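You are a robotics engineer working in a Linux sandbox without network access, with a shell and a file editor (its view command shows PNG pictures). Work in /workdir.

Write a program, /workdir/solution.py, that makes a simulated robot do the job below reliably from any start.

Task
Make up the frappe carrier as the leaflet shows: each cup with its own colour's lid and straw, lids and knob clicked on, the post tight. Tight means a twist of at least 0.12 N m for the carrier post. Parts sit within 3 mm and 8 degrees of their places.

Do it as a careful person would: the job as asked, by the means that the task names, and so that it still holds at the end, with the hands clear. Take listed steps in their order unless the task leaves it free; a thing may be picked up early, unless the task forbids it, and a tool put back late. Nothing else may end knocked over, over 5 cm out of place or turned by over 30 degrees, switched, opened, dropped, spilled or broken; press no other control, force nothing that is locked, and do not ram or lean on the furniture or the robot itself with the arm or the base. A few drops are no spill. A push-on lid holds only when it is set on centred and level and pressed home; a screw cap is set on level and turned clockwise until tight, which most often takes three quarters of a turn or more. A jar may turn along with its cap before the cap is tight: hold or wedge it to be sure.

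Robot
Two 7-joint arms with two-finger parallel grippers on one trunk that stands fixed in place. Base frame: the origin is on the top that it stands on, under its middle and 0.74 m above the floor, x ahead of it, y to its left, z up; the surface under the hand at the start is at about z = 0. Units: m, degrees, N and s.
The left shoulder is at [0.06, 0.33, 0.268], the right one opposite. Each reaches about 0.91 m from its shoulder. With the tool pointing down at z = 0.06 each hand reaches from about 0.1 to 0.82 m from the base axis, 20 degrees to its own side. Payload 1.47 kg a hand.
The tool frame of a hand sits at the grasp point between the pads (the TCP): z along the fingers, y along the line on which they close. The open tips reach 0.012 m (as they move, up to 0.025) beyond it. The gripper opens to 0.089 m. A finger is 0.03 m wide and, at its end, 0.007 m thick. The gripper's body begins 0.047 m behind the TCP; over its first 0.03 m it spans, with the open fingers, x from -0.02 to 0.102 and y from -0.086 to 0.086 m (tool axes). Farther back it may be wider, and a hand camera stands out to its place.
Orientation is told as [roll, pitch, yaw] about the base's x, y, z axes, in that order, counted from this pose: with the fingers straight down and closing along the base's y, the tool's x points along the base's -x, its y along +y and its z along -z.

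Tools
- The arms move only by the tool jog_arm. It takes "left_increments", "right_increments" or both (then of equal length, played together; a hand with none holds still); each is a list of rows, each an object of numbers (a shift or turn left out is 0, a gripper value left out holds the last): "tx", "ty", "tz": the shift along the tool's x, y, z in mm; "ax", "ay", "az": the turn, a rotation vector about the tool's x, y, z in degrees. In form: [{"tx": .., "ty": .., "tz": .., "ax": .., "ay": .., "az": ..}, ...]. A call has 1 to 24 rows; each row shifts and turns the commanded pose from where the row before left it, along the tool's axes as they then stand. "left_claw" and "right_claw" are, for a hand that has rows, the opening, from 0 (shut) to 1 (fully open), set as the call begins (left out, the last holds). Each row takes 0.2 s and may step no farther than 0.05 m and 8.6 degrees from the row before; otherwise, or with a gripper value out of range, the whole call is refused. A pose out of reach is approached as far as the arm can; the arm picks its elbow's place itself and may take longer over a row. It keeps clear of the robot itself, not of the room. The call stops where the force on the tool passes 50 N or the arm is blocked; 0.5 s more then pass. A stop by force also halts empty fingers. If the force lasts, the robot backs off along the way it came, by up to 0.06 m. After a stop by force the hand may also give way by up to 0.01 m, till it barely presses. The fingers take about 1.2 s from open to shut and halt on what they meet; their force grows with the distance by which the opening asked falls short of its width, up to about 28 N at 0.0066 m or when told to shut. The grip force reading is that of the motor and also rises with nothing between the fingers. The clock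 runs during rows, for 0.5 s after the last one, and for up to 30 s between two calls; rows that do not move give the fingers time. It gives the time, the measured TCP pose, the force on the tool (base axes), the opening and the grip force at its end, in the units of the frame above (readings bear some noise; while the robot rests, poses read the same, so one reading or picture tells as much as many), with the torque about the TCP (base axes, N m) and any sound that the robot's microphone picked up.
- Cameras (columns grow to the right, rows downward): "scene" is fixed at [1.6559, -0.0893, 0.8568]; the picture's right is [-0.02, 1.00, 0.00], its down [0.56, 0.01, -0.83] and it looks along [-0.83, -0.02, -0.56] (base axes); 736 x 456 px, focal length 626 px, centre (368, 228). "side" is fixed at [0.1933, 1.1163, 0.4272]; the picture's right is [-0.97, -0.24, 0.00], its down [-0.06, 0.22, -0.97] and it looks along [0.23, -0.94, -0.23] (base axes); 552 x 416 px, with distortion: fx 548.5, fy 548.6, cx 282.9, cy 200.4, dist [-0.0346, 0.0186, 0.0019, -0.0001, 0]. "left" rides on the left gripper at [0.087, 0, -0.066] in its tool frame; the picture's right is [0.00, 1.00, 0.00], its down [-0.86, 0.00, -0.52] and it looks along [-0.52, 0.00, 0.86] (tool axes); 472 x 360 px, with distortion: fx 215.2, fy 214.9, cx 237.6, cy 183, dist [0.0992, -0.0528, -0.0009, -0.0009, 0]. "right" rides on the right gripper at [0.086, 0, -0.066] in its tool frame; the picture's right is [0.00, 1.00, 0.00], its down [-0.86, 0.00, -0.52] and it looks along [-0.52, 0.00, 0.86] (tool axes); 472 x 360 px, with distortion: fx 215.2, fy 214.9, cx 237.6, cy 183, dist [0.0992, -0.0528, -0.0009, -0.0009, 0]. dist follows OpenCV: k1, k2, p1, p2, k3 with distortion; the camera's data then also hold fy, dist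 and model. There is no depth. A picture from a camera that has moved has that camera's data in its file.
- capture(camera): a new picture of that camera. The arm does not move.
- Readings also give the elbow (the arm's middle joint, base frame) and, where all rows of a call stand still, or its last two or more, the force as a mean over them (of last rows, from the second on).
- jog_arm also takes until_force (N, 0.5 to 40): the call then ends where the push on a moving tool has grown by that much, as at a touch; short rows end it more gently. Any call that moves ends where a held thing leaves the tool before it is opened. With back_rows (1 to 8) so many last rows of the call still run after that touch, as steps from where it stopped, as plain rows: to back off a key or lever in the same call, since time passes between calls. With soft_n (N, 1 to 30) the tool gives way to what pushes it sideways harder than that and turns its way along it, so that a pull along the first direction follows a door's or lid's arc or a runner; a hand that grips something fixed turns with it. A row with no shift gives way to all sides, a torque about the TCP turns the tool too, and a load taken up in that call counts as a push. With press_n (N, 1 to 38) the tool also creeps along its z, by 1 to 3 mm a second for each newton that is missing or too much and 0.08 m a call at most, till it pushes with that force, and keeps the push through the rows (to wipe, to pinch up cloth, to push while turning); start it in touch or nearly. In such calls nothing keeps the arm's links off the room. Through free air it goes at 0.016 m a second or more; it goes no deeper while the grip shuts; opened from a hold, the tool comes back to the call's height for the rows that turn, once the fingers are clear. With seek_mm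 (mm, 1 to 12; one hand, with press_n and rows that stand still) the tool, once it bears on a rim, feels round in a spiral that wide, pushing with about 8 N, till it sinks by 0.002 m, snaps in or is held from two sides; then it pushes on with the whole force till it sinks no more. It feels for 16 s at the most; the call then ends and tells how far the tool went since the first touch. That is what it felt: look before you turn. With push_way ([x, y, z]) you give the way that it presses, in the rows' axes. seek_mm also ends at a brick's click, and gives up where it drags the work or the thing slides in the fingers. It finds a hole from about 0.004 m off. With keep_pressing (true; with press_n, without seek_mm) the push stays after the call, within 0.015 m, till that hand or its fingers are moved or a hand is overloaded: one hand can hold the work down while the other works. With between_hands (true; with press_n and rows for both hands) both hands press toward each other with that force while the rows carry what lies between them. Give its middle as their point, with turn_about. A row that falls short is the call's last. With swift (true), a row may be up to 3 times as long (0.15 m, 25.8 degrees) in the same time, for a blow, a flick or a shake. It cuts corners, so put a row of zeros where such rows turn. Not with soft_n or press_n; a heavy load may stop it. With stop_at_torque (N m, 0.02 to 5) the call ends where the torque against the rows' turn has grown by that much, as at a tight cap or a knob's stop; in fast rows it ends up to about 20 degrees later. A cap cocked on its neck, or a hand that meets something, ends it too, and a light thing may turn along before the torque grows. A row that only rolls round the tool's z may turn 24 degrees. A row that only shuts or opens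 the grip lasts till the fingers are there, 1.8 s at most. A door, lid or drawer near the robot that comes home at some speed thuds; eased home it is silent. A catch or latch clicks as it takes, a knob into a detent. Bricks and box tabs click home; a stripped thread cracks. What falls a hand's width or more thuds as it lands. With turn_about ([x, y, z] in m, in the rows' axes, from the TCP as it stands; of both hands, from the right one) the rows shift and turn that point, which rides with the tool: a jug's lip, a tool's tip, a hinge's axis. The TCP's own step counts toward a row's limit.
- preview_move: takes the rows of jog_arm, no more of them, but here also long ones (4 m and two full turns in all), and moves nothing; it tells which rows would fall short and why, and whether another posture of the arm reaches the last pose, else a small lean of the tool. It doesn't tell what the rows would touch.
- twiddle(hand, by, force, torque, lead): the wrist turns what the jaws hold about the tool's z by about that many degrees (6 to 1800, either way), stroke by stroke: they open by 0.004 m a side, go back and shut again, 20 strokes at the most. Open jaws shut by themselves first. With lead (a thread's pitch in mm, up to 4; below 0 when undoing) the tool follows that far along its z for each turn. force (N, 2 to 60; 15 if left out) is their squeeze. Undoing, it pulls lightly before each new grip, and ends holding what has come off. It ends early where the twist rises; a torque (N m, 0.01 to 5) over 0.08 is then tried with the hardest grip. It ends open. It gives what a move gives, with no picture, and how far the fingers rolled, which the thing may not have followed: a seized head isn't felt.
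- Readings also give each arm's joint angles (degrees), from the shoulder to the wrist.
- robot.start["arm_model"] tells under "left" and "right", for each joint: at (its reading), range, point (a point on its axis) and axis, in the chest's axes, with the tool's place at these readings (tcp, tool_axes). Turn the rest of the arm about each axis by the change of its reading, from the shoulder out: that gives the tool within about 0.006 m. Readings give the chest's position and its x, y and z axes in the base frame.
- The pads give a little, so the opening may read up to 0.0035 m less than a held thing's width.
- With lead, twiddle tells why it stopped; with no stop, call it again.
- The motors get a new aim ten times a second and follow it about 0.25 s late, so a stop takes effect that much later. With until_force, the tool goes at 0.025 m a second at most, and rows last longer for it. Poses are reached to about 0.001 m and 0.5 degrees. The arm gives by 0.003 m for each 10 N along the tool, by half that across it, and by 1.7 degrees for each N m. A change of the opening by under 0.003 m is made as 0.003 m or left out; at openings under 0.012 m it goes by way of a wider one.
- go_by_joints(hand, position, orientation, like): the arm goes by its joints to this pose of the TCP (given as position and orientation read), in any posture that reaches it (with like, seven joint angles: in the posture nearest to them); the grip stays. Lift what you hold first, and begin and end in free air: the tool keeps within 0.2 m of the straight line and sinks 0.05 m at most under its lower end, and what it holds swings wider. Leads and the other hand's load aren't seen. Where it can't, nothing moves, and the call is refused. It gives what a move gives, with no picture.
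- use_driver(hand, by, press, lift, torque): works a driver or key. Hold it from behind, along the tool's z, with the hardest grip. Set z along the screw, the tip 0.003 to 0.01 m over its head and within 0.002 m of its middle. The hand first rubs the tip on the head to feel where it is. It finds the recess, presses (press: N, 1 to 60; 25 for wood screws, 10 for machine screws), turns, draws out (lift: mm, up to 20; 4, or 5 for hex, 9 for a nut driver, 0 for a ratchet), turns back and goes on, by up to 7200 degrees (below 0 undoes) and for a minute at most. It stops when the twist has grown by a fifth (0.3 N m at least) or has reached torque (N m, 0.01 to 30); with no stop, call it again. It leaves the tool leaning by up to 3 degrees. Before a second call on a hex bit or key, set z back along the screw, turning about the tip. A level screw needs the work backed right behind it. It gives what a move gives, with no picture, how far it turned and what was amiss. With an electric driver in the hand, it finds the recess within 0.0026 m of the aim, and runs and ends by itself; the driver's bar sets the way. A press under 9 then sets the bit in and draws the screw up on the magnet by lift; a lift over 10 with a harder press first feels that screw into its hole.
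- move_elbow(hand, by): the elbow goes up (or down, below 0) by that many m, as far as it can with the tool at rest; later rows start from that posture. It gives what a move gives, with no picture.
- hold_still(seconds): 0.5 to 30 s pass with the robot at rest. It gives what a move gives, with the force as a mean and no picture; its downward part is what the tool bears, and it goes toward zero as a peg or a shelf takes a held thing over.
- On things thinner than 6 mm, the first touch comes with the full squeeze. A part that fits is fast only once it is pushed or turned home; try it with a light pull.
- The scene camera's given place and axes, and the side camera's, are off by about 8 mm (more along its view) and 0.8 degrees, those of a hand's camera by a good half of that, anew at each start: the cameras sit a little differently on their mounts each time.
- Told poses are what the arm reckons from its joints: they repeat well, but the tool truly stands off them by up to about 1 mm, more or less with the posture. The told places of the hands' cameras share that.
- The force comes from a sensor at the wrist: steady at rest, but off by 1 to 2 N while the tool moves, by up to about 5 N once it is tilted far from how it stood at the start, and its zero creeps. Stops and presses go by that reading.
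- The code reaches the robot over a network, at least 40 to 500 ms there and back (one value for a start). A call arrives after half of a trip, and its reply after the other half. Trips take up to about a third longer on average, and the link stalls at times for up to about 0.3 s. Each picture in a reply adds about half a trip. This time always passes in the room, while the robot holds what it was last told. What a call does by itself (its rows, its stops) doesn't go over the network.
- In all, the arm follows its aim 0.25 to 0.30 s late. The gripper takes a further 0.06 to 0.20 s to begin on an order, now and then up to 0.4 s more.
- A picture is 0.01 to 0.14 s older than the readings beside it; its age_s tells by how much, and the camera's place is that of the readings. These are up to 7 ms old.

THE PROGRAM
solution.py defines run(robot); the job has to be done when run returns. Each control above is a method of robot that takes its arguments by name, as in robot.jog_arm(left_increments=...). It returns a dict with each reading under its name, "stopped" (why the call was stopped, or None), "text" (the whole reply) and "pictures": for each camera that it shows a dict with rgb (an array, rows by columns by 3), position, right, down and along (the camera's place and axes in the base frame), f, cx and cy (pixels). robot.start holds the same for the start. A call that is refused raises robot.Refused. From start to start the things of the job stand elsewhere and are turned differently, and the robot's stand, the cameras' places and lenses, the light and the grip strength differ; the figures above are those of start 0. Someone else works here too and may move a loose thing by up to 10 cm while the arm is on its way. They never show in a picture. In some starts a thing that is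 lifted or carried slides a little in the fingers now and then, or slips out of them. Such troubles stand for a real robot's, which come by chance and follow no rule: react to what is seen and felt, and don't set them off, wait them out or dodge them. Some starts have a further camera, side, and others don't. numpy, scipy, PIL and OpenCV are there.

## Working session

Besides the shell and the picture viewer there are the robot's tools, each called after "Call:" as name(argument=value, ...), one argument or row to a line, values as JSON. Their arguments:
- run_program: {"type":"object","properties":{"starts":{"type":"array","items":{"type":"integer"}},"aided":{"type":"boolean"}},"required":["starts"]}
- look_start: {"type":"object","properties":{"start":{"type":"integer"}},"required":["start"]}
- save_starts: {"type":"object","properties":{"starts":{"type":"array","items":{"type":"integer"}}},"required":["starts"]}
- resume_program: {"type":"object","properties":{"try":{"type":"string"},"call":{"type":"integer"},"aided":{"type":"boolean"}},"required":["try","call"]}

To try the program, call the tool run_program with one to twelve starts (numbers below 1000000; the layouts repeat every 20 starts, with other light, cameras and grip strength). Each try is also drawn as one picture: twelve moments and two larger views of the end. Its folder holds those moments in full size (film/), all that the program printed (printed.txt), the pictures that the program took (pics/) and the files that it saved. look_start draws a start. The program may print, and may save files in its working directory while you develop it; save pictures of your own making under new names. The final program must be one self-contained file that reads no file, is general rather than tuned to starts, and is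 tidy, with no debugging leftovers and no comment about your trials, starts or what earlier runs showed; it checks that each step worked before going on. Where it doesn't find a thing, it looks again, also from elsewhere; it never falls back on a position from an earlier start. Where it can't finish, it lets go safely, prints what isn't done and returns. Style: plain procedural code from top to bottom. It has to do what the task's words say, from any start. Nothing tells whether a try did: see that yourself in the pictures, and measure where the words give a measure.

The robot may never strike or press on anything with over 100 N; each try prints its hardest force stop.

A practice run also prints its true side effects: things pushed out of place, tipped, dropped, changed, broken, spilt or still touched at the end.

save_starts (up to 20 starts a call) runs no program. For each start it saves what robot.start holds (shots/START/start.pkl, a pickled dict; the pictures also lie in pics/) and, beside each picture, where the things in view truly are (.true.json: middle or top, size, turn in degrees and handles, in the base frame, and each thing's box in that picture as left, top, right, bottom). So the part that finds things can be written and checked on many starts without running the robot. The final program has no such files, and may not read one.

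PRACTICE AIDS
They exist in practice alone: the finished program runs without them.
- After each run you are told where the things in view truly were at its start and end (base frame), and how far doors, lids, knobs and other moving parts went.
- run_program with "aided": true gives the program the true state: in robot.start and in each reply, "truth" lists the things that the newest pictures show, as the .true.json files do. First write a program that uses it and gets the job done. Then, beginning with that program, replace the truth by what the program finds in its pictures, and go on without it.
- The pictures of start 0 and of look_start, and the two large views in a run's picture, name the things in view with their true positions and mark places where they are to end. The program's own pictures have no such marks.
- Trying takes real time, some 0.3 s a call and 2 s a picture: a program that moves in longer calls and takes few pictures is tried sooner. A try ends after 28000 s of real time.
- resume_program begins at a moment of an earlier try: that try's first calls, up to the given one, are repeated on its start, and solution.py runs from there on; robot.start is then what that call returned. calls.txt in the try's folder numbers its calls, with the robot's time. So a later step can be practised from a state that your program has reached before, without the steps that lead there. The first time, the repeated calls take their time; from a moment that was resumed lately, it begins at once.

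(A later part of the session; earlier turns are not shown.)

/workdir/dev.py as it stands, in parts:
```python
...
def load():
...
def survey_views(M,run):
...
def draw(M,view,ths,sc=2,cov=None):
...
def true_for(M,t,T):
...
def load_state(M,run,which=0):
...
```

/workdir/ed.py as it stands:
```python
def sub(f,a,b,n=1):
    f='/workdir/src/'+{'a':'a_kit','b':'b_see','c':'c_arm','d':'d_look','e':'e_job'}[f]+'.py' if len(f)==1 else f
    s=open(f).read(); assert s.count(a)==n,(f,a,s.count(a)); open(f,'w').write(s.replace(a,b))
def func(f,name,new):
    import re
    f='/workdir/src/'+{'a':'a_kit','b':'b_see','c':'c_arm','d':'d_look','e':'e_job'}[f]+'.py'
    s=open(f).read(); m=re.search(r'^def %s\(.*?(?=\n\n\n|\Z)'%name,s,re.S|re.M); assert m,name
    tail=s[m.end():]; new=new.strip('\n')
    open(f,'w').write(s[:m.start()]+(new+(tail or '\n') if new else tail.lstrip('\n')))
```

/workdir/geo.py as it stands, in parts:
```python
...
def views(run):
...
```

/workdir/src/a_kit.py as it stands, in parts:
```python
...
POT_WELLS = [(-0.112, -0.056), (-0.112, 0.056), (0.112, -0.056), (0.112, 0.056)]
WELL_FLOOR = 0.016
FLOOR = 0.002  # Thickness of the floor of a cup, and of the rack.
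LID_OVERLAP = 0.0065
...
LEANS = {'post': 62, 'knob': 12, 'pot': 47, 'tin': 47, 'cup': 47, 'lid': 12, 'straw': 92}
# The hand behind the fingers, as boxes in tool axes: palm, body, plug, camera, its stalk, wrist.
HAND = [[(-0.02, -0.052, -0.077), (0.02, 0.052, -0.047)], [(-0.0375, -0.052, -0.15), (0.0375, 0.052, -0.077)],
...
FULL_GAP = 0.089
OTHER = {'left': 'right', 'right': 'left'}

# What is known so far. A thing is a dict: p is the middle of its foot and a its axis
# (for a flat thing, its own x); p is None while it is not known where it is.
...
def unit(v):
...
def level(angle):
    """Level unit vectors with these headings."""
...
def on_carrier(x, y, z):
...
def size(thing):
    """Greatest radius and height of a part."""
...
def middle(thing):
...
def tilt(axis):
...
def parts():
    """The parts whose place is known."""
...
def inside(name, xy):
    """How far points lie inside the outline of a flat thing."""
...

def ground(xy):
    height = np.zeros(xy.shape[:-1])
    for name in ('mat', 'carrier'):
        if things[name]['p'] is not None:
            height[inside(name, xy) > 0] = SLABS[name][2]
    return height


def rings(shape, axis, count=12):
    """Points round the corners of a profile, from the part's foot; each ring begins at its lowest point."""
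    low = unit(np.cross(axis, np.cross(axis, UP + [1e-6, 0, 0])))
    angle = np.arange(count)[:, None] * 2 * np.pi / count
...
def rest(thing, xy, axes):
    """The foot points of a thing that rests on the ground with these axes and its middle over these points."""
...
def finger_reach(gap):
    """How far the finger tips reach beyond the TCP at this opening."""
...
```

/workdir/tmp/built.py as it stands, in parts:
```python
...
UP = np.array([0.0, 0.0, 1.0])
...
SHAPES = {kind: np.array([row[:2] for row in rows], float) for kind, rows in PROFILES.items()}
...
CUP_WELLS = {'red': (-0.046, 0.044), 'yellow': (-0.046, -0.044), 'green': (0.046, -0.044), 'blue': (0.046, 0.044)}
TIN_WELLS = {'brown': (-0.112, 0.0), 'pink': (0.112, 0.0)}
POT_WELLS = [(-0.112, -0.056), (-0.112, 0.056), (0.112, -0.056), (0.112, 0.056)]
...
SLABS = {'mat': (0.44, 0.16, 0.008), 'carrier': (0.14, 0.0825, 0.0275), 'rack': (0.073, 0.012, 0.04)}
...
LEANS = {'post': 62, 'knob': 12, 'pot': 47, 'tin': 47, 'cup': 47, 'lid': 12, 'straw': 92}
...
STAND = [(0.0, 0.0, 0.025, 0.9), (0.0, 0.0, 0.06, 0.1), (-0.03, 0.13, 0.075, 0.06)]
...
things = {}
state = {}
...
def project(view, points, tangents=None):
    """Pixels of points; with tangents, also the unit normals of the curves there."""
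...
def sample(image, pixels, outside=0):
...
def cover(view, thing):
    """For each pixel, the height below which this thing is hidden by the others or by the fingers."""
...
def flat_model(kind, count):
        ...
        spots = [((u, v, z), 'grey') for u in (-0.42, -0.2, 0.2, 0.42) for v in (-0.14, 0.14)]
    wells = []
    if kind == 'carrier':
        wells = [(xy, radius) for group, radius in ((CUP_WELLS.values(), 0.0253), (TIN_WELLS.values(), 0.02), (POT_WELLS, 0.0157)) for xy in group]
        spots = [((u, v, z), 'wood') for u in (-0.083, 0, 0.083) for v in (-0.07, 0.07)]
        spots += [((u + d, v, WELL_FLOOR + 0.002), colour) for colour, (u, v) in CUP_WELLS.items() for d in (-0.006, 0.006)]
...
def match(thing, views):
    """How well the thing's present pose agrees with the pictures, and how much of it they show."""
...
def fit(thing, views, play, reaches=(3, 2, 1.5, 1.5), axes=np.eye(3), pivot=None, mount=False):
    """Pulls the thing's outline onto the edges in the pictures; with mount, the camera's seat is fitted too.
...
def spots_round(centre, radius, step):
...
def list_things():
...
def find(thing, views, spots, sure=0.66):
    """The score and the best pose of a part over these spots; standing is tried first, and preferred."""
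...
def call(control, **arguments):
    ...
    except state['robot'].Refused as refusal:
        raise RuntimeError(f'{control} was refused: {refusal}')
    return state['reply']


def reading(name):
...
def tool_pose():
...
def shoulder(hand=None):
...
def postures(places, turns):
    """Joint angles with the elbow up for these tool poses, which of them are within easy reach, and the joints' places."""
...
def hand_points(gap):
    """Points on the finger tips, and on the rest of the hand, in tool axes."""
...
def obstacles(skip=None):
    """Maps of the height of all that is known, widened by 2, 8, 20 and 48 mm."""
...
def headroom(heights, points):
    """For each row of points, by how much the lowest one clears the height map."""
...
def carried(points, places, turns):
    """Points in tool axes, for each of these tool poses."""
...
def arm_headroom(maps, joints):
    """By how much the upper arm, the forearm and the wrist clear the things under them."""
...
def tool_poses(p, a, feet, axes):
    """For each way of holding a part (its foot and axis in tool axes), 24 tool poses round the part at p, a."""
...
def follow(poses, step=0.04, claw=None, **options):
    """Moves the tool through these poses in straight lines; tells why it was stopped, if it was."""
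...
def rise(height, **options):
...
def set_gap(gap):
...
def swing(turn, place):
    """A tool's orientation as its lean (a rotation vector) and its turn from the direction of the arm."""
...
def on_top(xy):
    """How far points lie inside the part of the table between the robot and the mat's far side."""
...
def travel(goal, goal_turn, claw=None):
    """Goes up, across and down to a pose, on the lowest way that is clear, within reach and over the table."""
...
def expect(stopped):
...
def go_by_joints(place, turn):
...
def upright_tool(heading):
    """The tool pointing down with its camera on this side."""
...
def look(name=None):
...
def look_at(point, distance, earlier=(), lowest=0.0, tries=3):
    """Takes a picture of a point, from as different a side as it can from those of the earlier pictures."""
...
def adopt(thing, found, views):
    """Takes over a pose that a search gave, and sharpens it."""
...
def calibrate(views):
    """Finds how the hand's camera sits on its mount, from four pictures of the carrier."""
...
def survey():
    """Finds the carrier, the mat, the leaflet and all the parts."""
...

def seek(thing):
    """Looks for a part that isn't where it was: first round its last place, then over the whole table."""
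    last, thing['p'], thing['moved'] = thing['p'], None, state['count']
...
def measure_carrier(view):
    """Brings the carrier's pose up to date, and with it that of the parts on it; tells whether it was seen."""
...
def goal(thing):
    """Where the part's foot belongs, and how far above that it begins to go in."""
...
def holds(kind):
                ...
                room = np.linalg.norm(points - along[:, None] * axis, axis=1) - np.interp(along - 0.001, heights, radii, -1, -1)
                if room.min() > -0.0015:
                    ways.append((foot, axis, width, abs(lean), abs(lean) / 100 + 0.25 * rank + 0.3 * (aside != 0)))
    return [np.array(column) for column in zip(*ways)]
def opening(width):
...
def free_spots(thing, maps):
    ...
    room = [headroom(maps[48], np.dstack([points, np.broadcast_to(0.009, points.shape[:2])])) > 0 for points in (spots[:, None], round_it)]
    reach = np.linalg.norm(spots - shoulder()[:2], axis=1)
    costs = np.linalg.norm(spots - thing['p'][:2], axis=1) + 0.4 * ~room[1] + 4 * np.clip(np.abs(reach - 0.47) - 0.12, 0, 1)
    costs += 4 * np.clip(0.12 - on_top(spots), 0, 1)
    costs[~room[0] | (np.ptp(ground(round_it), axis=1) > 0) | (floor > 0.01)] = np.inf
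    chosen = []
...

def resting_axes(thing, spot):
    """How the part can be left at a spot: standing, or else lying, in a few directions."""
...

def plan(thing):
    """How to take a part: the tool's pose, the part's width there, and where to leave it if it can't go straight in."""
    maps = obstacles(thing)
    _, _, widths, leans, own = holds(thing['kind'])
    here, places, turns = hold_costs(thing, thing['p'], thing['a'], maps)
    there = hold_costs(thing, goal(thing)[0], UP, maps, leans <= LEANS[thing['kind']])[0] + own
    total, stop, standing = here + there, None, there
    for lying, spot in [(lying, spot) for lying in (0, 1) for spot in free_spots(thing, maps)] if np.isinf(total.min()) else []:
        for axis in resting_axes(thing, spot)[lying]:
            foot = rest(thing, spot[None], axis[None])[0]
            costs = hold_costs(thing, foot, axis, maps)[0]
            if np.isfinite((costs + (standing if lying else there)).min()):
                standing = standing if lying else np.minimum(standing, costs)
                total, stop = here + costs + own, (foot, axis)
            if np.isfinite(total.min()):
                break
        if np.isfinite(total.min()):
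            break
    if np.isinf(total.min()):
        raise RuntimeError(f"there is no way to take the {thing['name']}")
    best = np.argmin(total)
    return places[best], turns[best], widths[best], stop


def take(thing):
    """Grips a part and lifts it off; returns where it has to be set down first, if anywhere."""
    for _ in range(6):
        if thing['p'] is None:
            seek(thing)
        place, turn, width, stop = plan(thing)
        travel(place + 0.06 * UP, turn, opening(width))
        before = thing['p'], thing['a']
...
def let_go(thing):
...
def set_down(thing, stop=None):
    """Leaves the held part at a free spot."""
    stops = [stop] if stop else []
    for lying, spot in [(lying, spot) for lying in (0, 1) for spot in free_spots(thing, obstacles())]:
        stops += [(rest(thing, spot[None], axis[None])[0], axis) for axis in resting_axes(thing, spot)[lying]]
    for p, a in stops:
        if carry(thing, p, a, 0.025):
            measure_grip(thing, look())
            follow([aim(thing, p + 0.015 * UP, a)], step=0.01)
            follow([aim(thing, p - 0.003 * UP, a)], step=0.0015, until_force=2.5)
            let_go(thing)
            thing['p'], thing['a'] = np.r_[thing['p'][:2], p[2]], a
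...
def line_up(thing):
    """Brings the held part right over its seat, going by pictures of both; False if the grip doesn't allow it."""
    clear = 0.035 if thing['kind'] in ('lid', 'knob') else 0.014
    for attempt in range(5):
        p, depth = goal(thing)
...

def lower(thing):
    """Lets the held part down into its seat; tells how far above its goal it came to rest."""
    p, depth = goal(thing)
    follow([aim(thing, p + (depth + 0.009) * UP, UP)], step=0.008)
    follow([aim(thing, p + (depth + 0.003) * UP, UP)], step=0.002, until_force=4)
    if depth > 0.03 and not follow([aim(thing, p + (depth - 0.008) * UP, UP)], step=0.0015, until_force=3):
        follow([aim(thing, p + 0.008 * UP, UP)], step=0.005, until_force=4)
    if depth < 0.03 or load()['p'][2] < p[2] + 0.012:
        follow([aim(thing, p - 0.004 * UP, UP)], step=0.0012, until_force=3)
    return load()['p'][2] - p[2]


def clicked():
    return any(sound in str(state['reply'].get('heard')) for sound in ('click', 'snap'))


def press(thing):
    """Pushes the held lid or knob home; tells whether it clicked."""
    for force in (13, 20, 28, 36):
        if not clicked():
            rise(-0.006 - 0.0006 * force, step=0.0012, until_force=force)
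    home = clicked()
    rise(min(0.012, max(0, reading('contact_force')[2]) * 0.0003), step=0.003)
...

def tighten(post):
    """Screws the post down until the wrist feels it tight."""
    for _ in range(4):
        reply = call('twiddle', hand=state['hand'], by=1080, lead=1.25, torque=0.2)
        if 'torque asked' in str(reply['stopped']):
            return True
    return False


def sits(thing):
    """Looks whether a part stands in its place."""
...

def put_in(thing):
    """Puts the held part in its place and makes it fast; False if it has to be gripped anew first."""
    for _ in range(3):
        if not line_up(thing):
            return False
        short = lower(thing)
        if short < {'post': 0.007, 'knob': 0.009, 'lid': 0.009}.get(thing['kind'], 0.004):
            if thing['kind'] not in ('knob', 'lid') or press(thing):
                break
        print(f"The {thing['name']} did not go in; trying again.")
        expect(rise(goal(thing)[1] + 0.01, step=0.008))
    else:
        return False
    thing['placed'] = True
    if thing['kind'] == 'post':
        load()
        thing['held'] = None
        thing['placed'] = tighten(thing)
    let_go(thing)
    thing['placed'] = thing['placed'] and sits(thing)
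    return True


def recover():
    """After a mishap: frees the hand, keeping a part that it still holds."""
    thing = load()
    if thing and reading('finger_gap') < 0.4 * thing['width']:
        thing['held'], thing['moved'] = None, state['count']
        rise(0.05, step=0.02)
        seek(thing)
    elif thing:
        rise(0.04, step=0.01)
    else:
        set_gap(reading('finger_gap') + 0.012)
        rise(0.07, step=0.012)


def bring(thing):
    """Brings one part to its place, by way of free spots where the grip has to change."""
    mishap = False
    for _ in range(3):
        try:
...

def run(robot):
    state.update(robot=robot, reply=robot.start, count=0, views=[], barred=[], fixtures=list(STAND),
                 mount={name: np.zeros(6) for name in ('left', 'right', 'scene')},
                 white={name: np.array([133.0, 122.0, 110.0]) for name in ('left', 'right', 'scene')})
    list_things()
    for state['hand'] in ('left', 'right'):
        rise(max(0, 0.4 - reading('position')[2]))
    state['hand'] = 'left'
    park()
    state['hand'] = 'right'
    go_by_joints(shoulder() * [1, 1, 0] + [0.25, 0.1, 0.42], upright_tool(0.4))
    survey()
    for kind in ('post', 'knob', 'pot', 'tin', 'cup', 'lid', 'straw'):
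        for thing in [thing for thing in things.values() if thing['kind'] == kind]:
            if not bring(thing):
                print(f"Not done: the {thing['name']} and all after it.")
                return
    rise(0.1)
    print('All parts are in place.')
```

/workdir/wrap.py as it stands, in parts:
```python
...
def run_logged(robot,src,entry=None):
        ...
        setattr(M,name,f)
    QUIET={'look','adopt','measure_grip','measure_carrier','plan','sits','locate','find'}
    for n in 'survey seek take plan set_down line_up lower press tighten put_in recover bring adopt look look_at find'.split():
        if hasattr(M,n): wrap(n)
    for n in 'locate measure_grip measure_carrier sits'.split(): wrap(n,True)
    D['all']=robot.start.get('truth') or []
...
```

```bash
cd /workdir && export OMP_NUM_THREADS=1 OPENBLAS_NUM_THREADS=1 && python3 - <<'E'
from ed import *
sub('a',"""WELL_FLOOR = 0.016
""","""WELLS = [(xy, radius) for group, radius in ((CUP_WELLS.values(), 0.0253), (TIN_WELLS.values(), 0.02), (POT_WELLS, 0.0157))
         for xy in group]
WELL_FLOOR = 0.016
""")
sub('b',"""        wells = [(xy, radius) for group, radius in ((CUP_WELLS.values(), 0.0253), (TIN_WELLS.values(), 0.02), (POT_WELLS, 0.0157)) for xy in group]
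""","")
sub('b',"""    wells = []
    if kind == 'carrier':""","""    wells = WELLS if kind == 'carrier' else []
    if kind == 'carrier':""")
func('a','ground','''
def ground(xy):
    """The height of what a thing would rest on at these points."""
    height = np.zeros(xy.shape[:-1])
    if things['mat']['p'] is not None:
        height[inside('mat', xy) > 0] = SLABS['mat'][2]
    over = inside('carrier', xy) > 0
    in_well = [np.linalg.norm(xy[over][:, :2] - on_carrier(*well, 0)[:2], axis=1) < radius + 0.001 for well, radius in WELLS]
    height[over] = np.where(np.any(in_well, 0), WELL_FLOOR, SLABS['carrier'][2])
    return height
''')
sub('a',"""# The hand behind the fingers""","""# Where a part that meets the rim of its seat is tried next: ahead and aside, in millimetres.
PECKS = [(0, 0), (1.2, 0), (-1.2, 0), (0, 1.2), (0, -1.2), (2.4, 0), (-2.4, 0),
         (1.5, 1.5), (-1.5, -1.5), (1.5, -1.5), (-1.5, 1.5), (3.6, 0), (-3.6, 0)]
# The hand behind the fingers""")
sub('c',"""        raise RuntimeError(f'{control} was refused: {refusal}')
""","""        raise RuntimeError(f'{control} was refused: {refusal}')
    state['clicked'] |= any(sound in str(state['reply'].get('heard')) for sound in ('click', 'snap'))
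""")
func('c','park','''
def ready_pose():
    side = np.sign(shoulder()[1])
    return shoulder() * [1, 1, 0] + [0.25, -0.1 * side, 0.42], upright_tool(-0.4 * side)


def park():
    """Takes the hand out to its own side and back."""
    heading = 2.2 * np.sign(shoulder()[1])
    go_by_joints(shoulder() * [1, 1, 0] + 0.4 * level(heading) + 0.42 * UP, upright_tool(heading))
''')
sub('e',"""                if room.min() > -0.0015:
                    ways.append((foot, axis, width, abs(lean), abs(lean) / 100 + 0.25 * rank + 0.3 * (aside != 0)))""",
"""                cost = abs(lean) / 100 + 0.25 * rank + 0.3 * (aside != 0) + 3 * (kind == 'post' and (lean, aside) != (0, 0))
                if room.min() > -0.0015:
                    ways.append((foot, axis, width, abs(lean), cost))""")
sub('e',"""    reach = np.linalg.norm(spots - shoulder()[:2], axis=1)
    costs = np.linalg.norm(spots - thing['p'][:2], axis=1) + 0.4 * ~room[1] + 4 * np.clip(np.abs(reach - 0.47) - 0.12, 0, 1)
    costs += 4 * np.clip(0.12 - on_top(spots), 0, 1)
""","""    costs = np.linalg.norm(spots - thing['p'][:2], axis=1) + 0.4 * ~room[1] + 4 * np.clip(0.12 - on_top(spots), 0, 1)
    for hand in {state['hand'], 'right'}:
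        costs += 4 * np.clip(np.abs(np.linalg.norm(spots - shoulder(hand)[:2], axis=1) - 0.47) - 0.12, 0, 1)
""")
func('e','plan','''
def plan(thing):
    """How to take a part: the tool's pose, the part's width there, and where to leave it if it can't go straight in.

    Only the right hand puts parts in; the left one just brings them nearer. None if there is no way.
    """
    maps = obstacles(thing)
    _, _, widths, leans, own = holds(thing['kind'])
    here, places, turns = hold_costs(thing, thing['p'], thing['a'], maps)
    there, total, stop = own, here + np.inf, None
    if state['hand'] == 'right':
        there = hold_costs(thing, goal(thing)[0], UP, maps, leans <= LEANS[thing['kind']])[0] + own
        total = here + there
    standing = there
    for foot, axis in resting_poses(thing, maps) if np.isfinite(here.min()) and np.isinf(total.min()) else []:
        costs = hold_costs(thing, foot, axis, maps)[0]
        if np.isfinite((costs + (there if axis[2] > 0.99 else standing)).min()):
            standing = np.minimum(standing, costs) if axis[2] > 0.99 else standing
            total, stop = here + costs + own, (foot, axis)
        if np.isfinite(total.min()):
            break
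    best = np.argmin(total)
    return (places[best], turns[best], widths[best], stop) if np.isfinite(total[best]) else None
''')
func('e','resting_axes','''
def resting_poses(thing, maps):
    """How the part can be left at the free spots: standing, or else lying in one of a few directions."""
    shape, spots = SHAPES[thing['kind']], free_spots(thing, maps)
    foot, top = shape[1], shape[np.argmax(shape[:, 0])]
    slope = np.arctan2(top[0] - foot[0], max(top[1], 0.01))
    ways = [(spot, UP) for spot in spots if thing['kind'] != 'straw']
    for spot in spots if thing['kind'] != 'lid' else []:
        headings = np.arctan2(*(shoulder()[:2] - spot)[::-1]) + np.radians([0, 60, -60, 180])
        ways += [(spot, np.cos(slope) * direction + np.sin(slope) * UP) for direction in level(headings)]
    return [(rest(thing, spot[None], axis[None])[0], axis) for spot, axis in ways]
''')
sub('e',"""    stops = [stop] if stop else []
    for lying, spot in [(lying, spot) for lying in (0, 1) for spot in free_spots(thing, obstacles())]:
        stops += [(rest(thing, spot[None], axis[None])[0], axis) for axis in resting_axes(thing, spot)[lying]]
    for p, a in stops:
""","""    for p, a in ([stop] if stop else []) + resting_poses(thing, obstacles()):
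""")
sub('e',"""            follow([aim(thing, p + 0.015 * UP, a)], step=0.01)
            follow([aim(thing, p - 0.003 * UP, a)], step=0.0015, until_force=2.5)
""","""            follow([aim(thing, p + 0.012 * UP, a)], step=0.005, until_force=4)
            follow([aim(thing, p - 0.005 * UP, a)], step=0.0015, until_force=2.5)
""")
sub('e','''def take(thing):
    """Grips a part and lifts it off; returns where it has to be set down first, if anywhere."""
    for _ in range(6):
        if thing['p'] is None:
            seek(thing)
        place, turn, width, stop = plan(thing)
''','''def choose_hand(thing):
    """Changes over to the hand that can take the part, the right one if it can; returns that hand's plan."""
    working = state['hand']
    for hand in ('right', 'left'):
        state['hand'] = hand
        way = plan(thing)
        state['hand'] = working
        if way and hand != working:
            travel(*ready_pose())
            park()
            state['hand'] = hand
            go_by_joints(*ready_pose())
            if not state['mount'][hand].any():
                calibrate([])
        if way:
            return way
    thing['p'], last = None, thing['p']
    seek(thing, last)
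    raise RuntimeError(f"there is no way to take the {thing['name']}")


def take(thing):
    """Grips a part and lifts it off; returns where it has to be set down first, if anywhere."""
    for _ in range(6):
        if thing['p'] is None:
            seek(thing)
        place, turn, width, stop = choose_hand(thing)
''')
sub('e',"""    thing['p'], last = None, thing['p']
    seek(thing, last)
""","""    seek(thing)
""")
sub('e',"""    clear = 0.035 if thing['kind'] in ('lid', 'knob') else 0.014
    for attempt in range(5):""","""    clear = {'lid': 0.035, 'knob': 0.035, 'straw': 0.085}.get(thing['kind'], 0.014)
    for _ in range(5):""")
func('e','lower','''
def lower(thing):
    """Lets the held part down into its seat, feeling for it round the place seen; tells whether it went in."""
    (p, depth), side = goal(thing), tool_pose()[1][:, 1]
    follow([aim(thing, p + (depth + 0.008) * UP, UP)], step=0.005, until_force=4)
    above = min(depth, load()['p'][2] - p[2])
    for ahead, aside in PECKS:
        spot = p + (ahead * np.cross(side, UP) + aside * side) / 1000
        follow([aim(thing, spot + (max(above, depth) + 0.003) * UP, UP)], step=0.002, until_force=4)
        follow([aim(thing, spot + (depth - 0.008) * UP, UP)], step=0.0012, until_force=3)
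        above = load()['p'][2] - p[2]
        if above < depth + (0.004 if thing['kind'] == 'lid' else -0.004):
            break
        if above > depth + 0.012:
            return False
    else:
        return False
    if above > 0.015 and follow([aim(thing, spot + 0.008 * UP, UP)], step=0.005, until_force=4):
        return False
    follow([aim(thing, spot - 0.004 * UP, UP)], step=0.0012, until_force=3)
    return thing['kind'] == 'lid' or load()['p'][2] - p[2] < 0.007
''')
func('e','clicked','')
func('e','press','''
def press():
    """Pushes down, harder each time, until a click is heard; tells whether one was."""
    for force in (13, 20, 28, 36):
        if not state['clicked']:
            rise(-0.006 - 0.0006 * force, step=0.0012, until_force=force)
    rise(min(0.012, max(0, reading('contact_force')[2]) * 0.0003), step=0.003)
    return state['clicked']


def press_knob(knob):
    """Pushes the knob home with the shut fingers: it takes more than the pads can hold it against."""
    turn = upright_tool(swing(*tool_pose()[::-1])[3])
    touch = knob['p'] + (size(knob)[1] + finger_reach(0)) * UP
    expect(follow([(touch + 0.03 * UP, turn)], step=0.01, claw=0))
    set_gap(0)
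    follow([(touch - 0.005 * UP, turn)], step=0.002, until_force=3)
    home = press()
    expect(rise(0.06, step=0.012, claw=opening(knob['width'])))
    return home
''')
func('e','tighten','''
def tighten(post):
    """Screws the held post down until the wrist feels it tight; the fingers end open."""
    load()
    post['held'] = None
    for turn in (1000, 120, 120, 120, 120, 120, 120):
        if 'torque asked' in str(call('twiddle', hand=state['hand'], by=turn, lead=1.25, torque=0.17)['stopped']):
            return True
    return False
''')
func('e','sits','''
def measure_seat(thing, views):
    """Measures a part that was let go at its goal; tells how well it fits there."""
    measure_carrier(views[-1])
    p = goal(thing)[0]
    thing['p'], thing['a'] = p, UP
    fit(thing, views, (0.003, 0.003, 0.001, 0.01, 0.01, 0.01), (4, 3, 2, 1.5))
    if np.linalg.norm(thing['p'] - p) > 0.004 or tilt(thing['a']) > 5 or thing['kind'] in ('post', 'knob'):
        thing['p'], thing['a'] = p, UP
    return match(thing, views)[0]


def sits(thing):
    """Looks whether a part stands in its place; where a picture leaves a doubt, from more sides."""
    views, thing['placed'] = [look()], True
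    while measure_seat(thing, views) < 0.45:
        if len(views) == 3:
            score, thing['placed'] = match(thing, views)[0], False
            found = find(thing, views, spots_round(thing['p'], 0.12, 0.003), 1)
            if found[0] > max(0.45, score + 0.12):
                adopt(thing, found, views)
                return False
            return score > 0.27
        views.append(look_at(middle(thing), 0.22, views))
    return True
''')
func('e','put_in','''
def put_in(thing):
    """Puts the held part in its place and makes it fast; False if it has to be gripped anew first."""
    kind = thing['kind']
    for _ in range(3):
        if not line_up(thing):
            return False
        state['clicked'] = False
        if lower(thing) and (kind != 'lid' or press()):
            break
        print(f"The {thing['name']} did not go in; trying again.")
        expect(rise(goal(thing)[1] + 0.01, step=0.008))
    else:
        return False
    foot, axis = thing['held']
    in_line = tilt(-axis) < 4 and np.linalg.norm(np.cross(foot, axis)) < 0.004
    fast = kind == 'lid' or kind == 'post' and in_line and tighten(thing)
    let_go(thing)
    if fast or kind == 'knob' and press_knob(thing):
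        thing['placed'] = True
        measure_seat(thing, [look()])
    elif kind not in ('post', 'knob'):
        thing['placed'] = sits(thing)
    return True
''')
func('e','recover','''
def recover():
    """After a mishap: frees the hand, keeping a part that it still holds, and looks for one that fell."""
    thing = load()
    if not thing:
        set_gap(reading('finger_gap') + 0.012)
        rise(0.07, step=0.012)
    elif reading('finger_gap') > 0.4 * thing['width']:
        rise(0.04, step=0.01)
    else:
        thing['held'], thing['moved'] = None, state['count']
        over_seat = np.linalg.norm((thing['p'] - goal(thing)[0])[:2]) < 0.012
        rise(0.05, step=0.02, claw=opening(thing['width']))
        seated = over_seat and sits(thing)
        thing['placed'] = seated and thing['kind'] not in ('post', 'knob', 'lid')
        if not seated:
            seek(thing)
''')
func('e','bring','''
def give_up():
    """Leaves a part that the hand still holds at a free spot, or else on what is below it."""
    thing = load()
    try:
        if thing:
            set_down(thing)
    except TROUBLES:
        if load():
            rise(-reading('position')[2], step=0.005, until_force=3)
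            let_go(thing)


def bring(thing):
    """Brings one part to its place, by way of free spots where the grip has to change."""
    mishap = False
    for _ in range(10):
        try:
            if mishap:
                mishap = False
                recover()
            elif thing.get('held'):
                if state['hand'] == 'left' or not put_in(thing):
                    set_down(thing)
            else:
                stop = take(thing)
                if stop or not put_in(thing):
                    set_down(thing, stop)
        except TROUBLES as trouble:
            print(f"{thing['name']}: {trouble}")
            mishap = True
        if thing.get('placed'):
            return True
    give_up()
    return False
''')
func('e','run','''
def run(robot):
    state.update(robot=robot, reply=robot.start, count=0, views=[], barred=[], fixtures=list(STAND), clicked=False,
                 mount={name: np.zeros(6) for name in ('left', 'right', 'scene')},
                 white={name: np.array([133.0, 122.0, 110.0]) for name in ('left', 'right', 'scene')})
    list_things()
    try:
        for state['hand'] in ('right', 'left'):
            rise(max(0, 0.4 - reading('position')[2]))
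        park()
        state['hand'] = 'right'
        go_by_joints(*ready_pose())
        survey()
        for kind in ('post', 'knob', 'pot', 'tin', 'cup', 'lid', 'straw'):
            waiting = [thing for thing in things.values() if thing['kind'] == kind]
            for _ in range(2):  # What stood in the way of a part may be gone by the second round.
                waiting = [thing for thing in waiting if not bring(thing)]
            if waiting:
                break
        travel(*ready_pose())
    except TROUBLES as trouble:
        print(f'Stopping: {trouble}')
    missing = [thing['name'] for thing in things.values() if thing['kind'] in SHAPES and not thing.get('placed')]
    print('Not done: ' + ', '.join(missing) if missing else 'All parts are in place.')
''')
sub('a',"OTHER = {'left': 'right', 'right': 'left'}\n","OTHER = {'left': 'right', 'right': 'left'}\nTROUBLES = (RuntimeError, ValueError)\n")
sub('wrap.py',"for n in 'locate measure_grip measure_carrier sits'.split(): wrap(n,True)","for n in 'locate measure_grip measure_carrier measure_seat'.split(): wrap(n,True)")
sub('wrap.py',"'survey seek take plan set_down line_up lower press tighten","'survey seek take plan set_down line_up lower press press_knob sits calibrate give_up tighten")
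sub('wrap.py',"'plan','sits',","'plan','measure_seat','sits',")
E
cat > fake.py <<'E'
# kinematic stand-in for offline planning tests
from dev import *
class Fake:
    class Refused(Exception): pass
    def __init__(s,n): s.start=start(n)
def setup(M,s):
    import os
    r=Fake(s)
    if os.path.exists(f'/workdir/tmp/su{s}.pkl'):
        th,st=pickle.load(open(f'/workdir/tmp/su{s}.pkl','rb')); M.things.clear(); M.things.update(th); M.state.update(st)
        M.state.update(fixtures=list(M.STAND)); T=truth(s)
        for t in M.things.values():
            if t['kind'] in('straw','tin','knob'):
                q=true_for(M,t,T); t['a']=M.UP; t['p']=np.array(q['centre'])-[0,0,M.size(t)[1]/2]
        P=np.array([t['p'] for t in M.things.values() if t['kind']=='straw'])*[1,1,0]; M.things['rack'].update(p=P.mean(0),a=M.unit(P[1]-P[3]))
    else: load_state(M,f'010_start{s}')
    M.state.update(robot=r,reply=r.start,hand='right',count=0,views=[],barred=[])
def plan_all(M):
    o=''
    for kind in ('post','knob','pot','tin','cup','lid','straw'):
        for t in [t for t in M.things.values() if t['kind']==kind and not t.get('placed')]:
            o+=f" | {t['name'][0]}{kind}"
            for k in range(5):
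                if t['p'] is None: o+=' NONE'; break
                for M.state['hand'] in ('right','left'):
                    w=M.plan(t)
                    if w: break
                if not w: o+=' FAIL'; break
                p,R,w,stop=w
                a=t['a']@R; o+=f" {'L'*(M.state['hand']=='left')}t{M.tilt(-R[:,2]):.0f}/{np.degrees(np.arctan2(-a[0],-a[2])):.0f}"
                if not stop: break
                t['p'],t['a']=stop; o+=f" >{t['p'][:2].round(2)}{M.tilt(t['a']):.0f}"
            t['p'],t['a'],t['placed']=M.goal(t)[0],M.UP,True
    return o
if __name__=='__main__':
    M=load()
    for s in map(int,sys.argv[1:]):
        setup(M,s); t0=time.time()
        if s==13: M.things['leaflet'].update(p=np.array([0.5052,-0.409,0]),a=M.level(2.4392))
        print(s,plan_all(M),round(time.time()-t0),flush=True)
E
python3 fake.py 16 5 1 > tmp/o1 2>&1 & python3 fake.py 0 2 7 > tmp/o2 2>&1; wait; cat tmp/o1 tmp/o2
```

```text
16  | ppost t0/-0 | kknob t0/-0 | mpot t0/-0 | mpot t20/20 | mpot t30/30 | mpot t10/-10 | stin t0/0 | ctin t10/10 | rcup t20/20 | ycup t20/20 | gcup t20/20 | bcup t30/30 | rlid t0/-0 | ylid t10/10 | glid t30/-30 >[ 0.64 -0.33]0 t0/-0 | blid t0/0 | rstraw t0/0 | ystraw t0/-0 | gstraw t0/0 | bstraw t0/0 19
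5  | ppost t0/0 | kknob t10/10 | mpot t10/-10 | mpot t0/-0 | mpot t20/20 | mpot FAIL | stin t0/-0 | ctin t10/10 | rcup t20/20 | ycup t20/20 | gcup t20/20 | bcup t20/20 | rlid t0/0 | ylid t0/0 | glid t20/-20 >[ 0.64 -0.33]0 t0/-0 | blid t0/0 | rstraw t0/-0 | ystraw t0/-0 | gstraw t0/-0 | bstraw t0/-0 20
1  | ppost t0/-0 | kknob t0/-0 | mpot t0/-0 | mpot t10/-10 | mpot t0/-0 | mpot t0/0 | stin t0/-0 | ctin t10/10 | rcup t20/20 | ycup t15/90 >[ 0.4  -0.29]88 t31/60 >[ 0.35 -0.29]0 t20/20 | gcup t20/20 | bcup t20/20 | rlid t0/0 | ylid t0/-0 | glid t10/10 | blid t0/0 | rstraw t0/-0 | ystraw t0/-0 | gstraw t0/-0 | bstraw t0/-0 26
0  | ppost t0/-0 | kknob t0/0 | mpot t10/10 | mpot t10/10 | mpot t0/0 | mpot t20/20 | stin t10/10 | ctin t0/-0 | rcup t20/20 | ycup t20/20 | gcup t20/20 | bcup t30/30 | rlid t0/-0 | ylid t10/10 | glid t0/-0 | blid t0/-0 | rstraw t0/-0 | ystraw t0/0 | gstraw t0/0 | bstraw t0/-0 19
2  | ppost t0/-0 | kknob t30/30 >[ 0.32 -0.01]0 t10/-10 | mpot t0/-0 | mpot t0/0 | mpot t0/-0 | mpot t20/20 | stin t0/-0 | ctin t10/10 | rcup t15/90 >[ 0.65 -0.31]88 t45/45 | ycup t20/20 | gcup t20/20 | bcup t1/90 >[ 0.67 -0.33]88 t45/45 | rlid t0/0 | ylid t20/-20 >[ 0.64 -0.31]0 t0/-0 | glid t0/-0 | blid t10/10 | rstraw t0/-0 | ystraw t0/-0 | gstraw t0/-0 | bstraw t0/-0 27
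7  | ppost t0/0 | kknob t10/10 | mpot t0/-0 | mpot t0/0 | mpot t20/20 | mpot t0/0 | stin t20/20 | ctin t10/10 | rcup t20/20 | ycup t20/20 | gcup t20/20 | bcup t20/20 | rlid t0/0 | ylid t0/-0 | glid t20/-20 >[ 0.64 -0.31]0 t0/-0 | blid t0/0 | rstraw t0/-0 | ystraw t0/-0 | gstraw t0/-0 | bstraw t0/-0 22
```

```bash
cd /workdir && export OMP_NUM_THREADS=1 OPENBLAS_NUM_THREADS=1 && W=170 ./L 010_start16 98 102 | tail -18; grep "lid" runs/010_start16/log.txt | head -12 | cut -c1-140; cat > tmp/p1.py <<'E'
from fake import *
M=load(); setup(M,5); t=M.things['milk pot 4']; print(t['p'],t['a'],[q for q in truth(5) if 'pot' in q['name'] and q['tilt']>5])
for M.state['hand'] in ('right','left'):
    maps=M.obstacles(t); c,p,R=M.hold_costs(t,t['p'],t['a'],maps); print(np.isfinite(c).sum(), M.free_spots(t,maps))
    feet,axes,w,_,_=M.holds('pot'); P,T=M.tool_poses(t['p'],t['a'],feet,axes); ok=T[:,2,2]<0.04
    tips,body=M.hand_points(0.049); a=M.headroom(maps[2],M.carried(tips,P,T))>0.001; b=M.headroom(maps[8],M.carried(body,P,T))>0.005
    j,e,pts=M.postures(P,T); print(ok.sum(),(ok&a).sum(),(ok&a&b).sum(),(ok&a&b&e).sum(),(ok&a&b&e&(M.arm_headroom(maps,pts)>0)).sum())
    print(j[ok&a&b][:6].round(0))
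E
python3 tmp/p1.py
```

```text
 98 262.0 take yellow lid
 98 262.0 PRINT yellow lid: there is no way to take the yellow lid
 98 262.0 recover
 99 262.0 > j 1 {'claw': 0.91} [0.5722,-0.1033,0.1786] [0.6,-1.7,-165.2] gap 0.0807 F [-0.1,-0.3,-0.1] 
 100 265.6 > j 6 [0.572,-0.1036,0.2492] [0.6,-1.7,-165.2] gap 0.0807 F [-0.3,-0.4,0.1] 
 100 267.5 = recover None 
 100 267.5 take yellow lid
 100 267.5 PRINT yellow lid: there is no way to take the yellow lid
 100 267.5 recover
 101 267.5 > j 1 {'claw': 1.0} [0.5723,-0.1036,0.2489] [0.6,-1.7,-165.2] gap 0.0888 F [-0.4,-0.3,-0.1] 
 102 269.7 > j 6 [0.5728,-0.1039,0.3187] [0.6,-1.7,-165.2] gap 0.0888 F [-0.1,-0.1,-0.3] 
 102 271.6 = recover None 
 102 271.6 take yellow lid
 102 271.6 PRINT yellow lid: there is no way to take the yellow lid
 102 271.6 = bring False yellow lid p [ 0.803 -0.2035 0.0079] tilt 0.0 cpu 2.6
 102 271.6 CHECKPOINT 102 yellow lid
 102 271.6 PRINT Not done: the post and all after it.
 102 271.6 END cpu 109 real 642
  32   86.4  = adopt None red lid p [ 0.6434 -0.0353  0.0075] tilt 0.0  
  32   86.4  = adopt None yellow lid p [ 0.803  -0.2035  0.0079] tilt 0.0  
  32   86.4  = adopt None green lid p [ 0.8743 -0.3246  0.0079] tilt 0.0  
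  32   86.4  = adopt None blue lid p [ 0.754  -0.4569  0.0081] tilt 0.0  
  32   86.4  = find (0.5933,[0.8736, -0.3245, 0.008],[0.0, 0.0, 1.0]) green lid p [ 0.8743 -0.3246  0.0079] tilt 0.0  cpu 3.7
  32   86.4  = adopt None green lid p [ 0.8744 -0.3246  0.0079] tilt 0.0  
  32   86.4    red lid 0.63 p [ 0.6434 -0.0353  0.0075] tilt 0.0
  32   86.4    yellow lid 0.64 p [ 0.803  -0.2035  0.0079] tilt 0.0
  32   86.4    green lid 0.59 p [ 0.8744 -0.3246  0.0079] tilt 0.0
  32   86.4    blue lid 0.66 p [ 0.754  -0.4569  0.0081] tilt 0.0
  98  262.0 bring yellow lid
  98  262.0  take yellow lid
[0.0887 0.1313 0.0134] [-0.6146  0.7739  0.1529] [{'name': 'milk portion pot', 'centre': [0.08, 0.141, 0.015], 'size': [0.035, 0.035, 0.028], 'yaw': 42.0, 'tilt': 83, 'foot_top_z': [-0.007, 0.038], 'box': [338, 185, 348, 192]}]
0 [array([ 0.3003, -0.0278]), array([ 0.3203, -0.2678]), array([ 0.1803, -0.1478])]
1440 0 0 0 0
[]
0 [array([ 0.3003, -0.0278]), array([ 0.1803, -0.1478]), array([ 0.2603, -0.2078])]
1440 0 0 0 0
[]
```

```bash
cd /workdir && export OMP_NUM_THREADS=1 OPENBLAS_NUM_THREADS=1 && cat > tmp/p1.py <<'E'
from fake import *
M=load(); setup(M,5); t=M.things['milk pot 4']
print([(x['name'],x['p'].round(3)) for x in M.things.values() if x['p'] is not None and np.linalg.norm(x['p']-t['p'])<0.15])
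setup(M,16); load_state(M,'010_start16',-2); M.state.update(barred=[]); t=M.things['yellow lid']
maps=M.obstacles(t); c=M.hold_costs(t,t['p'],t['a'],maps)[0]; _,_,w,leans,own=M.holds('lid'); d=M.hold_costs(t,M.goal(t)[0],M.UP,maps)[0]
print(np.column_stack([leans,own,c,d])[np.isfinite(c)|np.isfinite(d)][:12]); print(M.plan(t), M.things['yellow cup'])
print([(x['name'],x['p'].round(3),M.tilt(x['a']).round()) for x in M.parts() if x['kind'] in('cup','post')])
E
python3 tmp/p1.py
```

```text
[('rack', array([0.223, 0.067, 0.   ])), ('green straw', array([0.21, 0.08, 0.01])), ('blue straw', array([0.185, 0.105, 0.01 ])), ('milk pot 3', array([0.228, 0.157, 0.007])), ('milk pot 4', array([0.089, 0.131, 0.013]))]
[[ 0.      0.         inf  0.    ]
 [ 0.      0.3        inf  0.    ]
 [ 0.      0.3        inf  0.    ]
 [90.      1.2        inf  2.3253]
 [ 0.      0.25       inf  0.    ]
 [ 0.      0.55       inf  0.    ]
 [ 0.      0.55       inf  0.    ]
 [10.      0.35       inf  0.0228]
 [10.      0.65       inf  0.0228]
 [10.      0.65       inf  0.0228]
 [20.      0.75       inf  0.0905]
 [30.      0.85       inf  0.2034]]
None {'name': 'yellow cup', 'kind': 'cup', 'colour': 'yellow', 'p': array([ 0.571 , -0.1047,  0.0163]), 'a': array([ 0.0013, -0.0027,  1.    ]), 'score': np.float64(0.7626949478261903), 'studied': 25, 'moved': 28, 'placed': np.True_, 'held': None, 'width': np.float64(0.055)}
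[('red cup', array([ 0.721, -0.159,  0.009]), np.float64(0.0)), ('yellow cup', array([ 0.571, -0.105,  0.016]), np.float64(0.0)), ('green cup', array([ 0.726, -0.312,  0.008]), np.float64(0.0)), ('blue cup', array([ 0.55 , -0.351,  0.007]), np.float64(0.0)), ('post', array([ 0.302, -0.04 ,  0.008]), np.float64(0.0))]
```

Call:
look_start(
  start=5,
)

```text
clock: 0.0
left_position: [0.3886, 0.0448, 0.328]
left_orientation: [0.0, 0.0, 0.0]
left_contact_force: [0.0, 0.0, 0.0]
left_ft_torque: [0.0, 0.0, 0.0]
left_finger_gap: 0.089
left_gripper_force: 0.1
left_joint angles: [35.7, -8.6, 4.8, 109.8, 0.7, 78.8, -139.7]
left_elbow: [0.0639, 0.3218, 0.5661]
right_position: [0.4332, -0.4365, 0.2918]
right_orientation: [0.0, 0.0, 0.0]
right_contact_force: [0.0, 0.0, 0.0]
right_ft_torque: [0.0, 0.0, 0.0]
right_finger_gap: 0.089
right_gripper_force: 0.0
right_joint angles: [-68.9, -25.9, 44.0, 123.6, 18.2, 76.3, 147.7]
right_elbow: [0.06, -0.229, 0.5479]
chest position: [-0.0001, 0.0, 0.268]
chest axes: [[1.0, 0.0002, 0.0], [-0.0002, 1.0, 0.0], [0.0, 0.0, 1.0]]
pictures: runs/011_start5/pics/000_scene.png, runs/011_start5/pics/000_right.png, runs/011_start5/pics/000_left.png, runs/011_start5/pics/000_side.png
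```

```bash
cd /workdir && export OMP_NUM_THREADS=1 OPENBLAS_NUM_THREADS=1 && cat > tmp/p1.py <<'E'
from fake import *
M=load(); setup(M,5); t=M.things['milk pot 4']
maps=M.obstacles(t)
feet,axes,w,leans,_=M.holds('pot'); P,T=M.tool_poses(t['p'],t['a'],feet,axes)
tips,body=M.hand_points(0.049); a=M.headroom(maps[2],M.carried(tips,P,T)); print(np.sort(a)[-5:], sorted(set(leans)))
print(M.things['leaflet'],M.things['mat'])
cv2.imwrite('tmp/a.png',cv2.applyColorMap(np.clip(maps[2]*1200,0,255).astype(np.uint8),cv2.COLORMAP_JET)[200:750,50:650])
E
python3 tmp/p1.py
```

```text
[-0.0106 -0.0098 -0.0098 -0.0086 -0.0086] [np.int64(0), np.int64(10), np.int64(20), np.int64(30), np.int64(45), np.int64(60), np.int64(75), np.int64(90)]
{'name': 'leaflet', 'kind': 'leaflet', 'colour': 'grey', 'p': array([ 0.4806, -0.5055, -0.    ]), 'a': array([-0.7966,  0.6045, -0.    ])} {'name': 'mat', 'kind': 'mat', 'colour': 'grey', 'p': array([ 0.4803, -0.1278, -0.    ]), 'a': array([-0.7059,  0.7083, -0.    ])}
```

View /workdir/tmp/a.png

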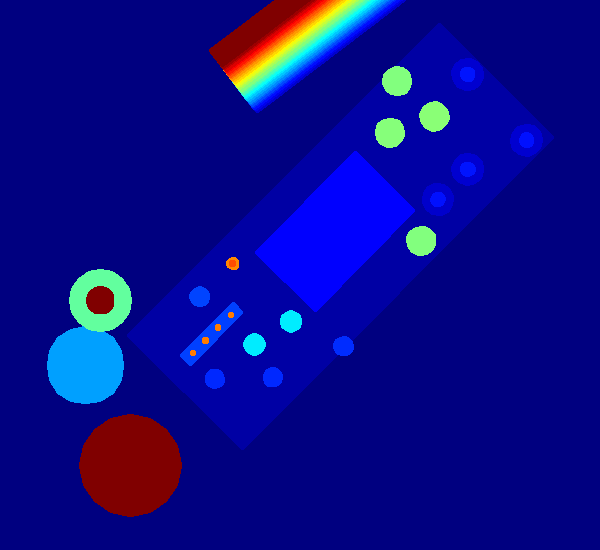

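```bash
cd /workdir && export OMP_NUM_THREADS=1 OPENBLAS_NUM_THREADS=1 && cat > tmp/p1.py <<'E'
from fake import *
M=load(); setup(M,5); t=M.things['milk pot 4']
maps=M.obstacles(t)
feet,axes,w,leans,_=M.holds('pot'); P,T=M.tool_poses(t['p'],t['a'],feet,axes)
tips,body=M.hand_points(0.049); W=M.carried(tips,P,T); a=M.headroom(maps[2],W); i=np.argmin(T[:,2,2]); print(P[i],T[i],a[i],W[i,:,2].min(),feet[i//24],axes[i//24])
print(M.rest(t,M.middle(t)[None,:2],t['a'][None]))
E
python3 tmp/p1.py
```

```text
[0.0714 0.1531 0.0327] [[ 0.6183 -0.7831  0.0672]
 [-0.7785 -0.6219 -0.0846]
 [ 0.1081  0.     -0.9941]] -0.051547106 0.008452848 [0.0256 0.     0.0222] [-0.9659 -0.     -0.2588]
[[0.0887 0.1313 0.0138]]
```

```bash
cd /workdir && export OMP_NUM_THREADS=1 OPENBLAS_NUM_THREADS=1 && cat > tmp/p1.py <<'E'
from fake import *
M=load(); setup(M,5); V=survey_views(M,'006_start5'); o=[]
c=np.array([0.08,0.141,0.015])
for v in V:
    if v['hand']!='right': continue
    u=M.project(v,c[None])[0]
    if 20<u[0]<450 and 20<u[1]<340:
        im=draw(M,v,[],5)
        for x,y,r,top in M.STAND[1:]:
            for z in (0,top):
                for p in M.project(v,[x,y,z]+r*M.level(np.arange(60)*np.pi/30)): cv2.circle(im,(int(p[0]*5),int(p[1]*5)),2,(0,255,0) if z else (0,0,255),-1)
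        im=cv2.copyMakeBorder(im,300,300,300,300,0); o.append(im[int(u[1]*5):int(u[1]*5)+600,int(u[0]*5):int(u[0]*5)+600][::,::])
print(len(o)); cv2.imwrite('tmp/a.png',np.hstack(o[:3]))
E
python3 tmp/p1.py
```

```text
5
```

View /workdir/tmp/a.png

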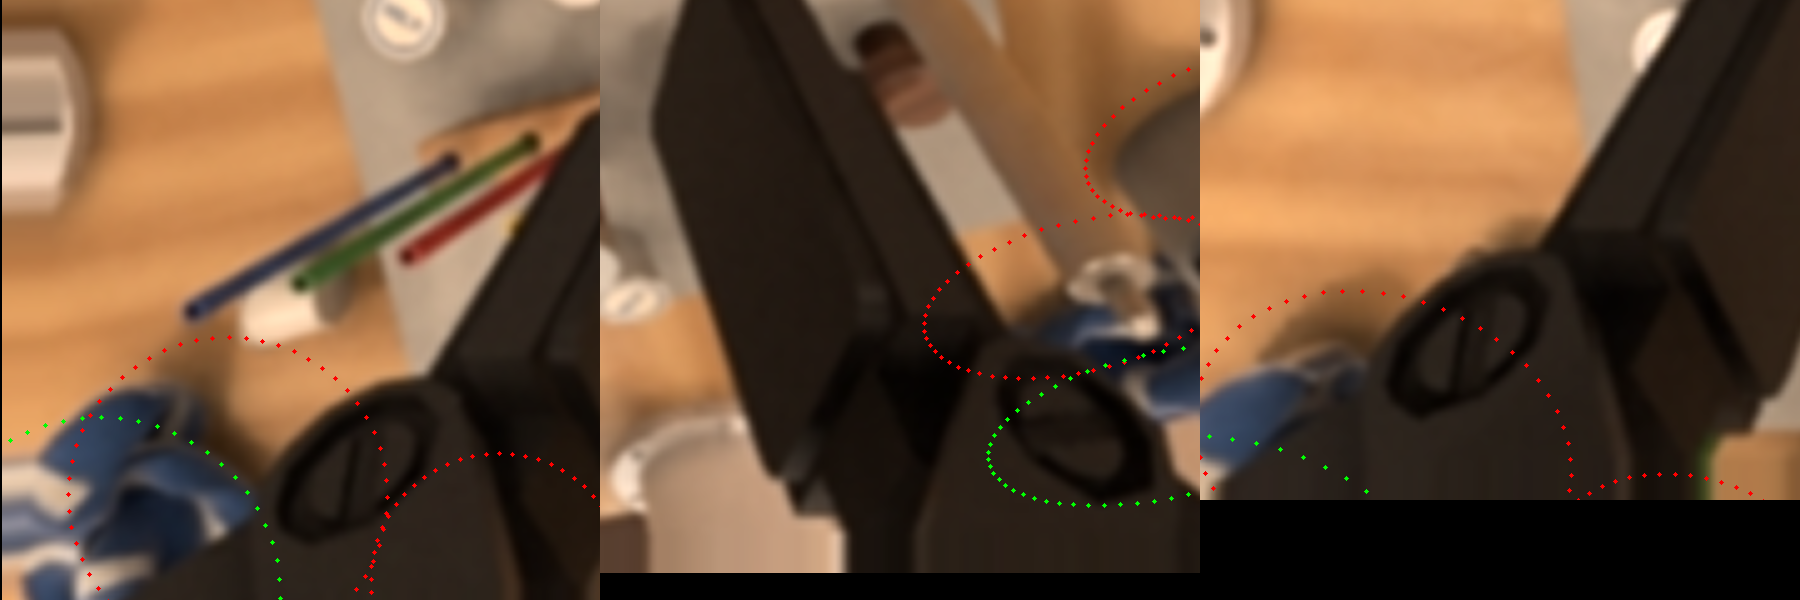

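```bash
cd /workdir && export OMP_NUM_THREADS=1 OPENBLAS_NUM_THREADS=1 && cat > tmp/p1.py <<'E'
from fake import *
M=load(); o=[]
for s in (5,1,13,7):
  setup(M,s); V=survey_views(M,f'006_start{s}')
  c=np.array([-0.03,0.13,0.025])
  for v in V:
    u=M.project(v,c[None])[0]
    if v['hand']=='scene' or (40<u[0]<430 and 30<u[1]<330 and M.sample(M.cover(v,M.things['mat']),u[None,None],9)[0,0]<1):
        im=draw(M,v,[],4)
        for x in np.arange(-0.12,0.09,0.02):
            for y in np.arange(0.04,0.23,0.02):
                p=M.project(v,np.array([[x,y,0]]))[0]; cv2.circle(im,(int(p[0]*4),int(p[1]*4)),3 if abs(x)<1e-6 or abs(y-0.14)<1e-6 else 1,(0,255,0),-1)
        im=cv2.copyMakeBorder(im,220,220,220,220,0); o.append(im[int(u[1]*4):int(u[1]*4)+440,int(u[0]*4):int(u[0]*4)+440])
print(len(o)); o=(o*2)[:8]; cv2.imwrite('tmp/a.png',np.vstack([np.hstack(o[:4]),np.hstack(o[4:8])]))
E
python3 tmp/p1.py
```

```text
4
```

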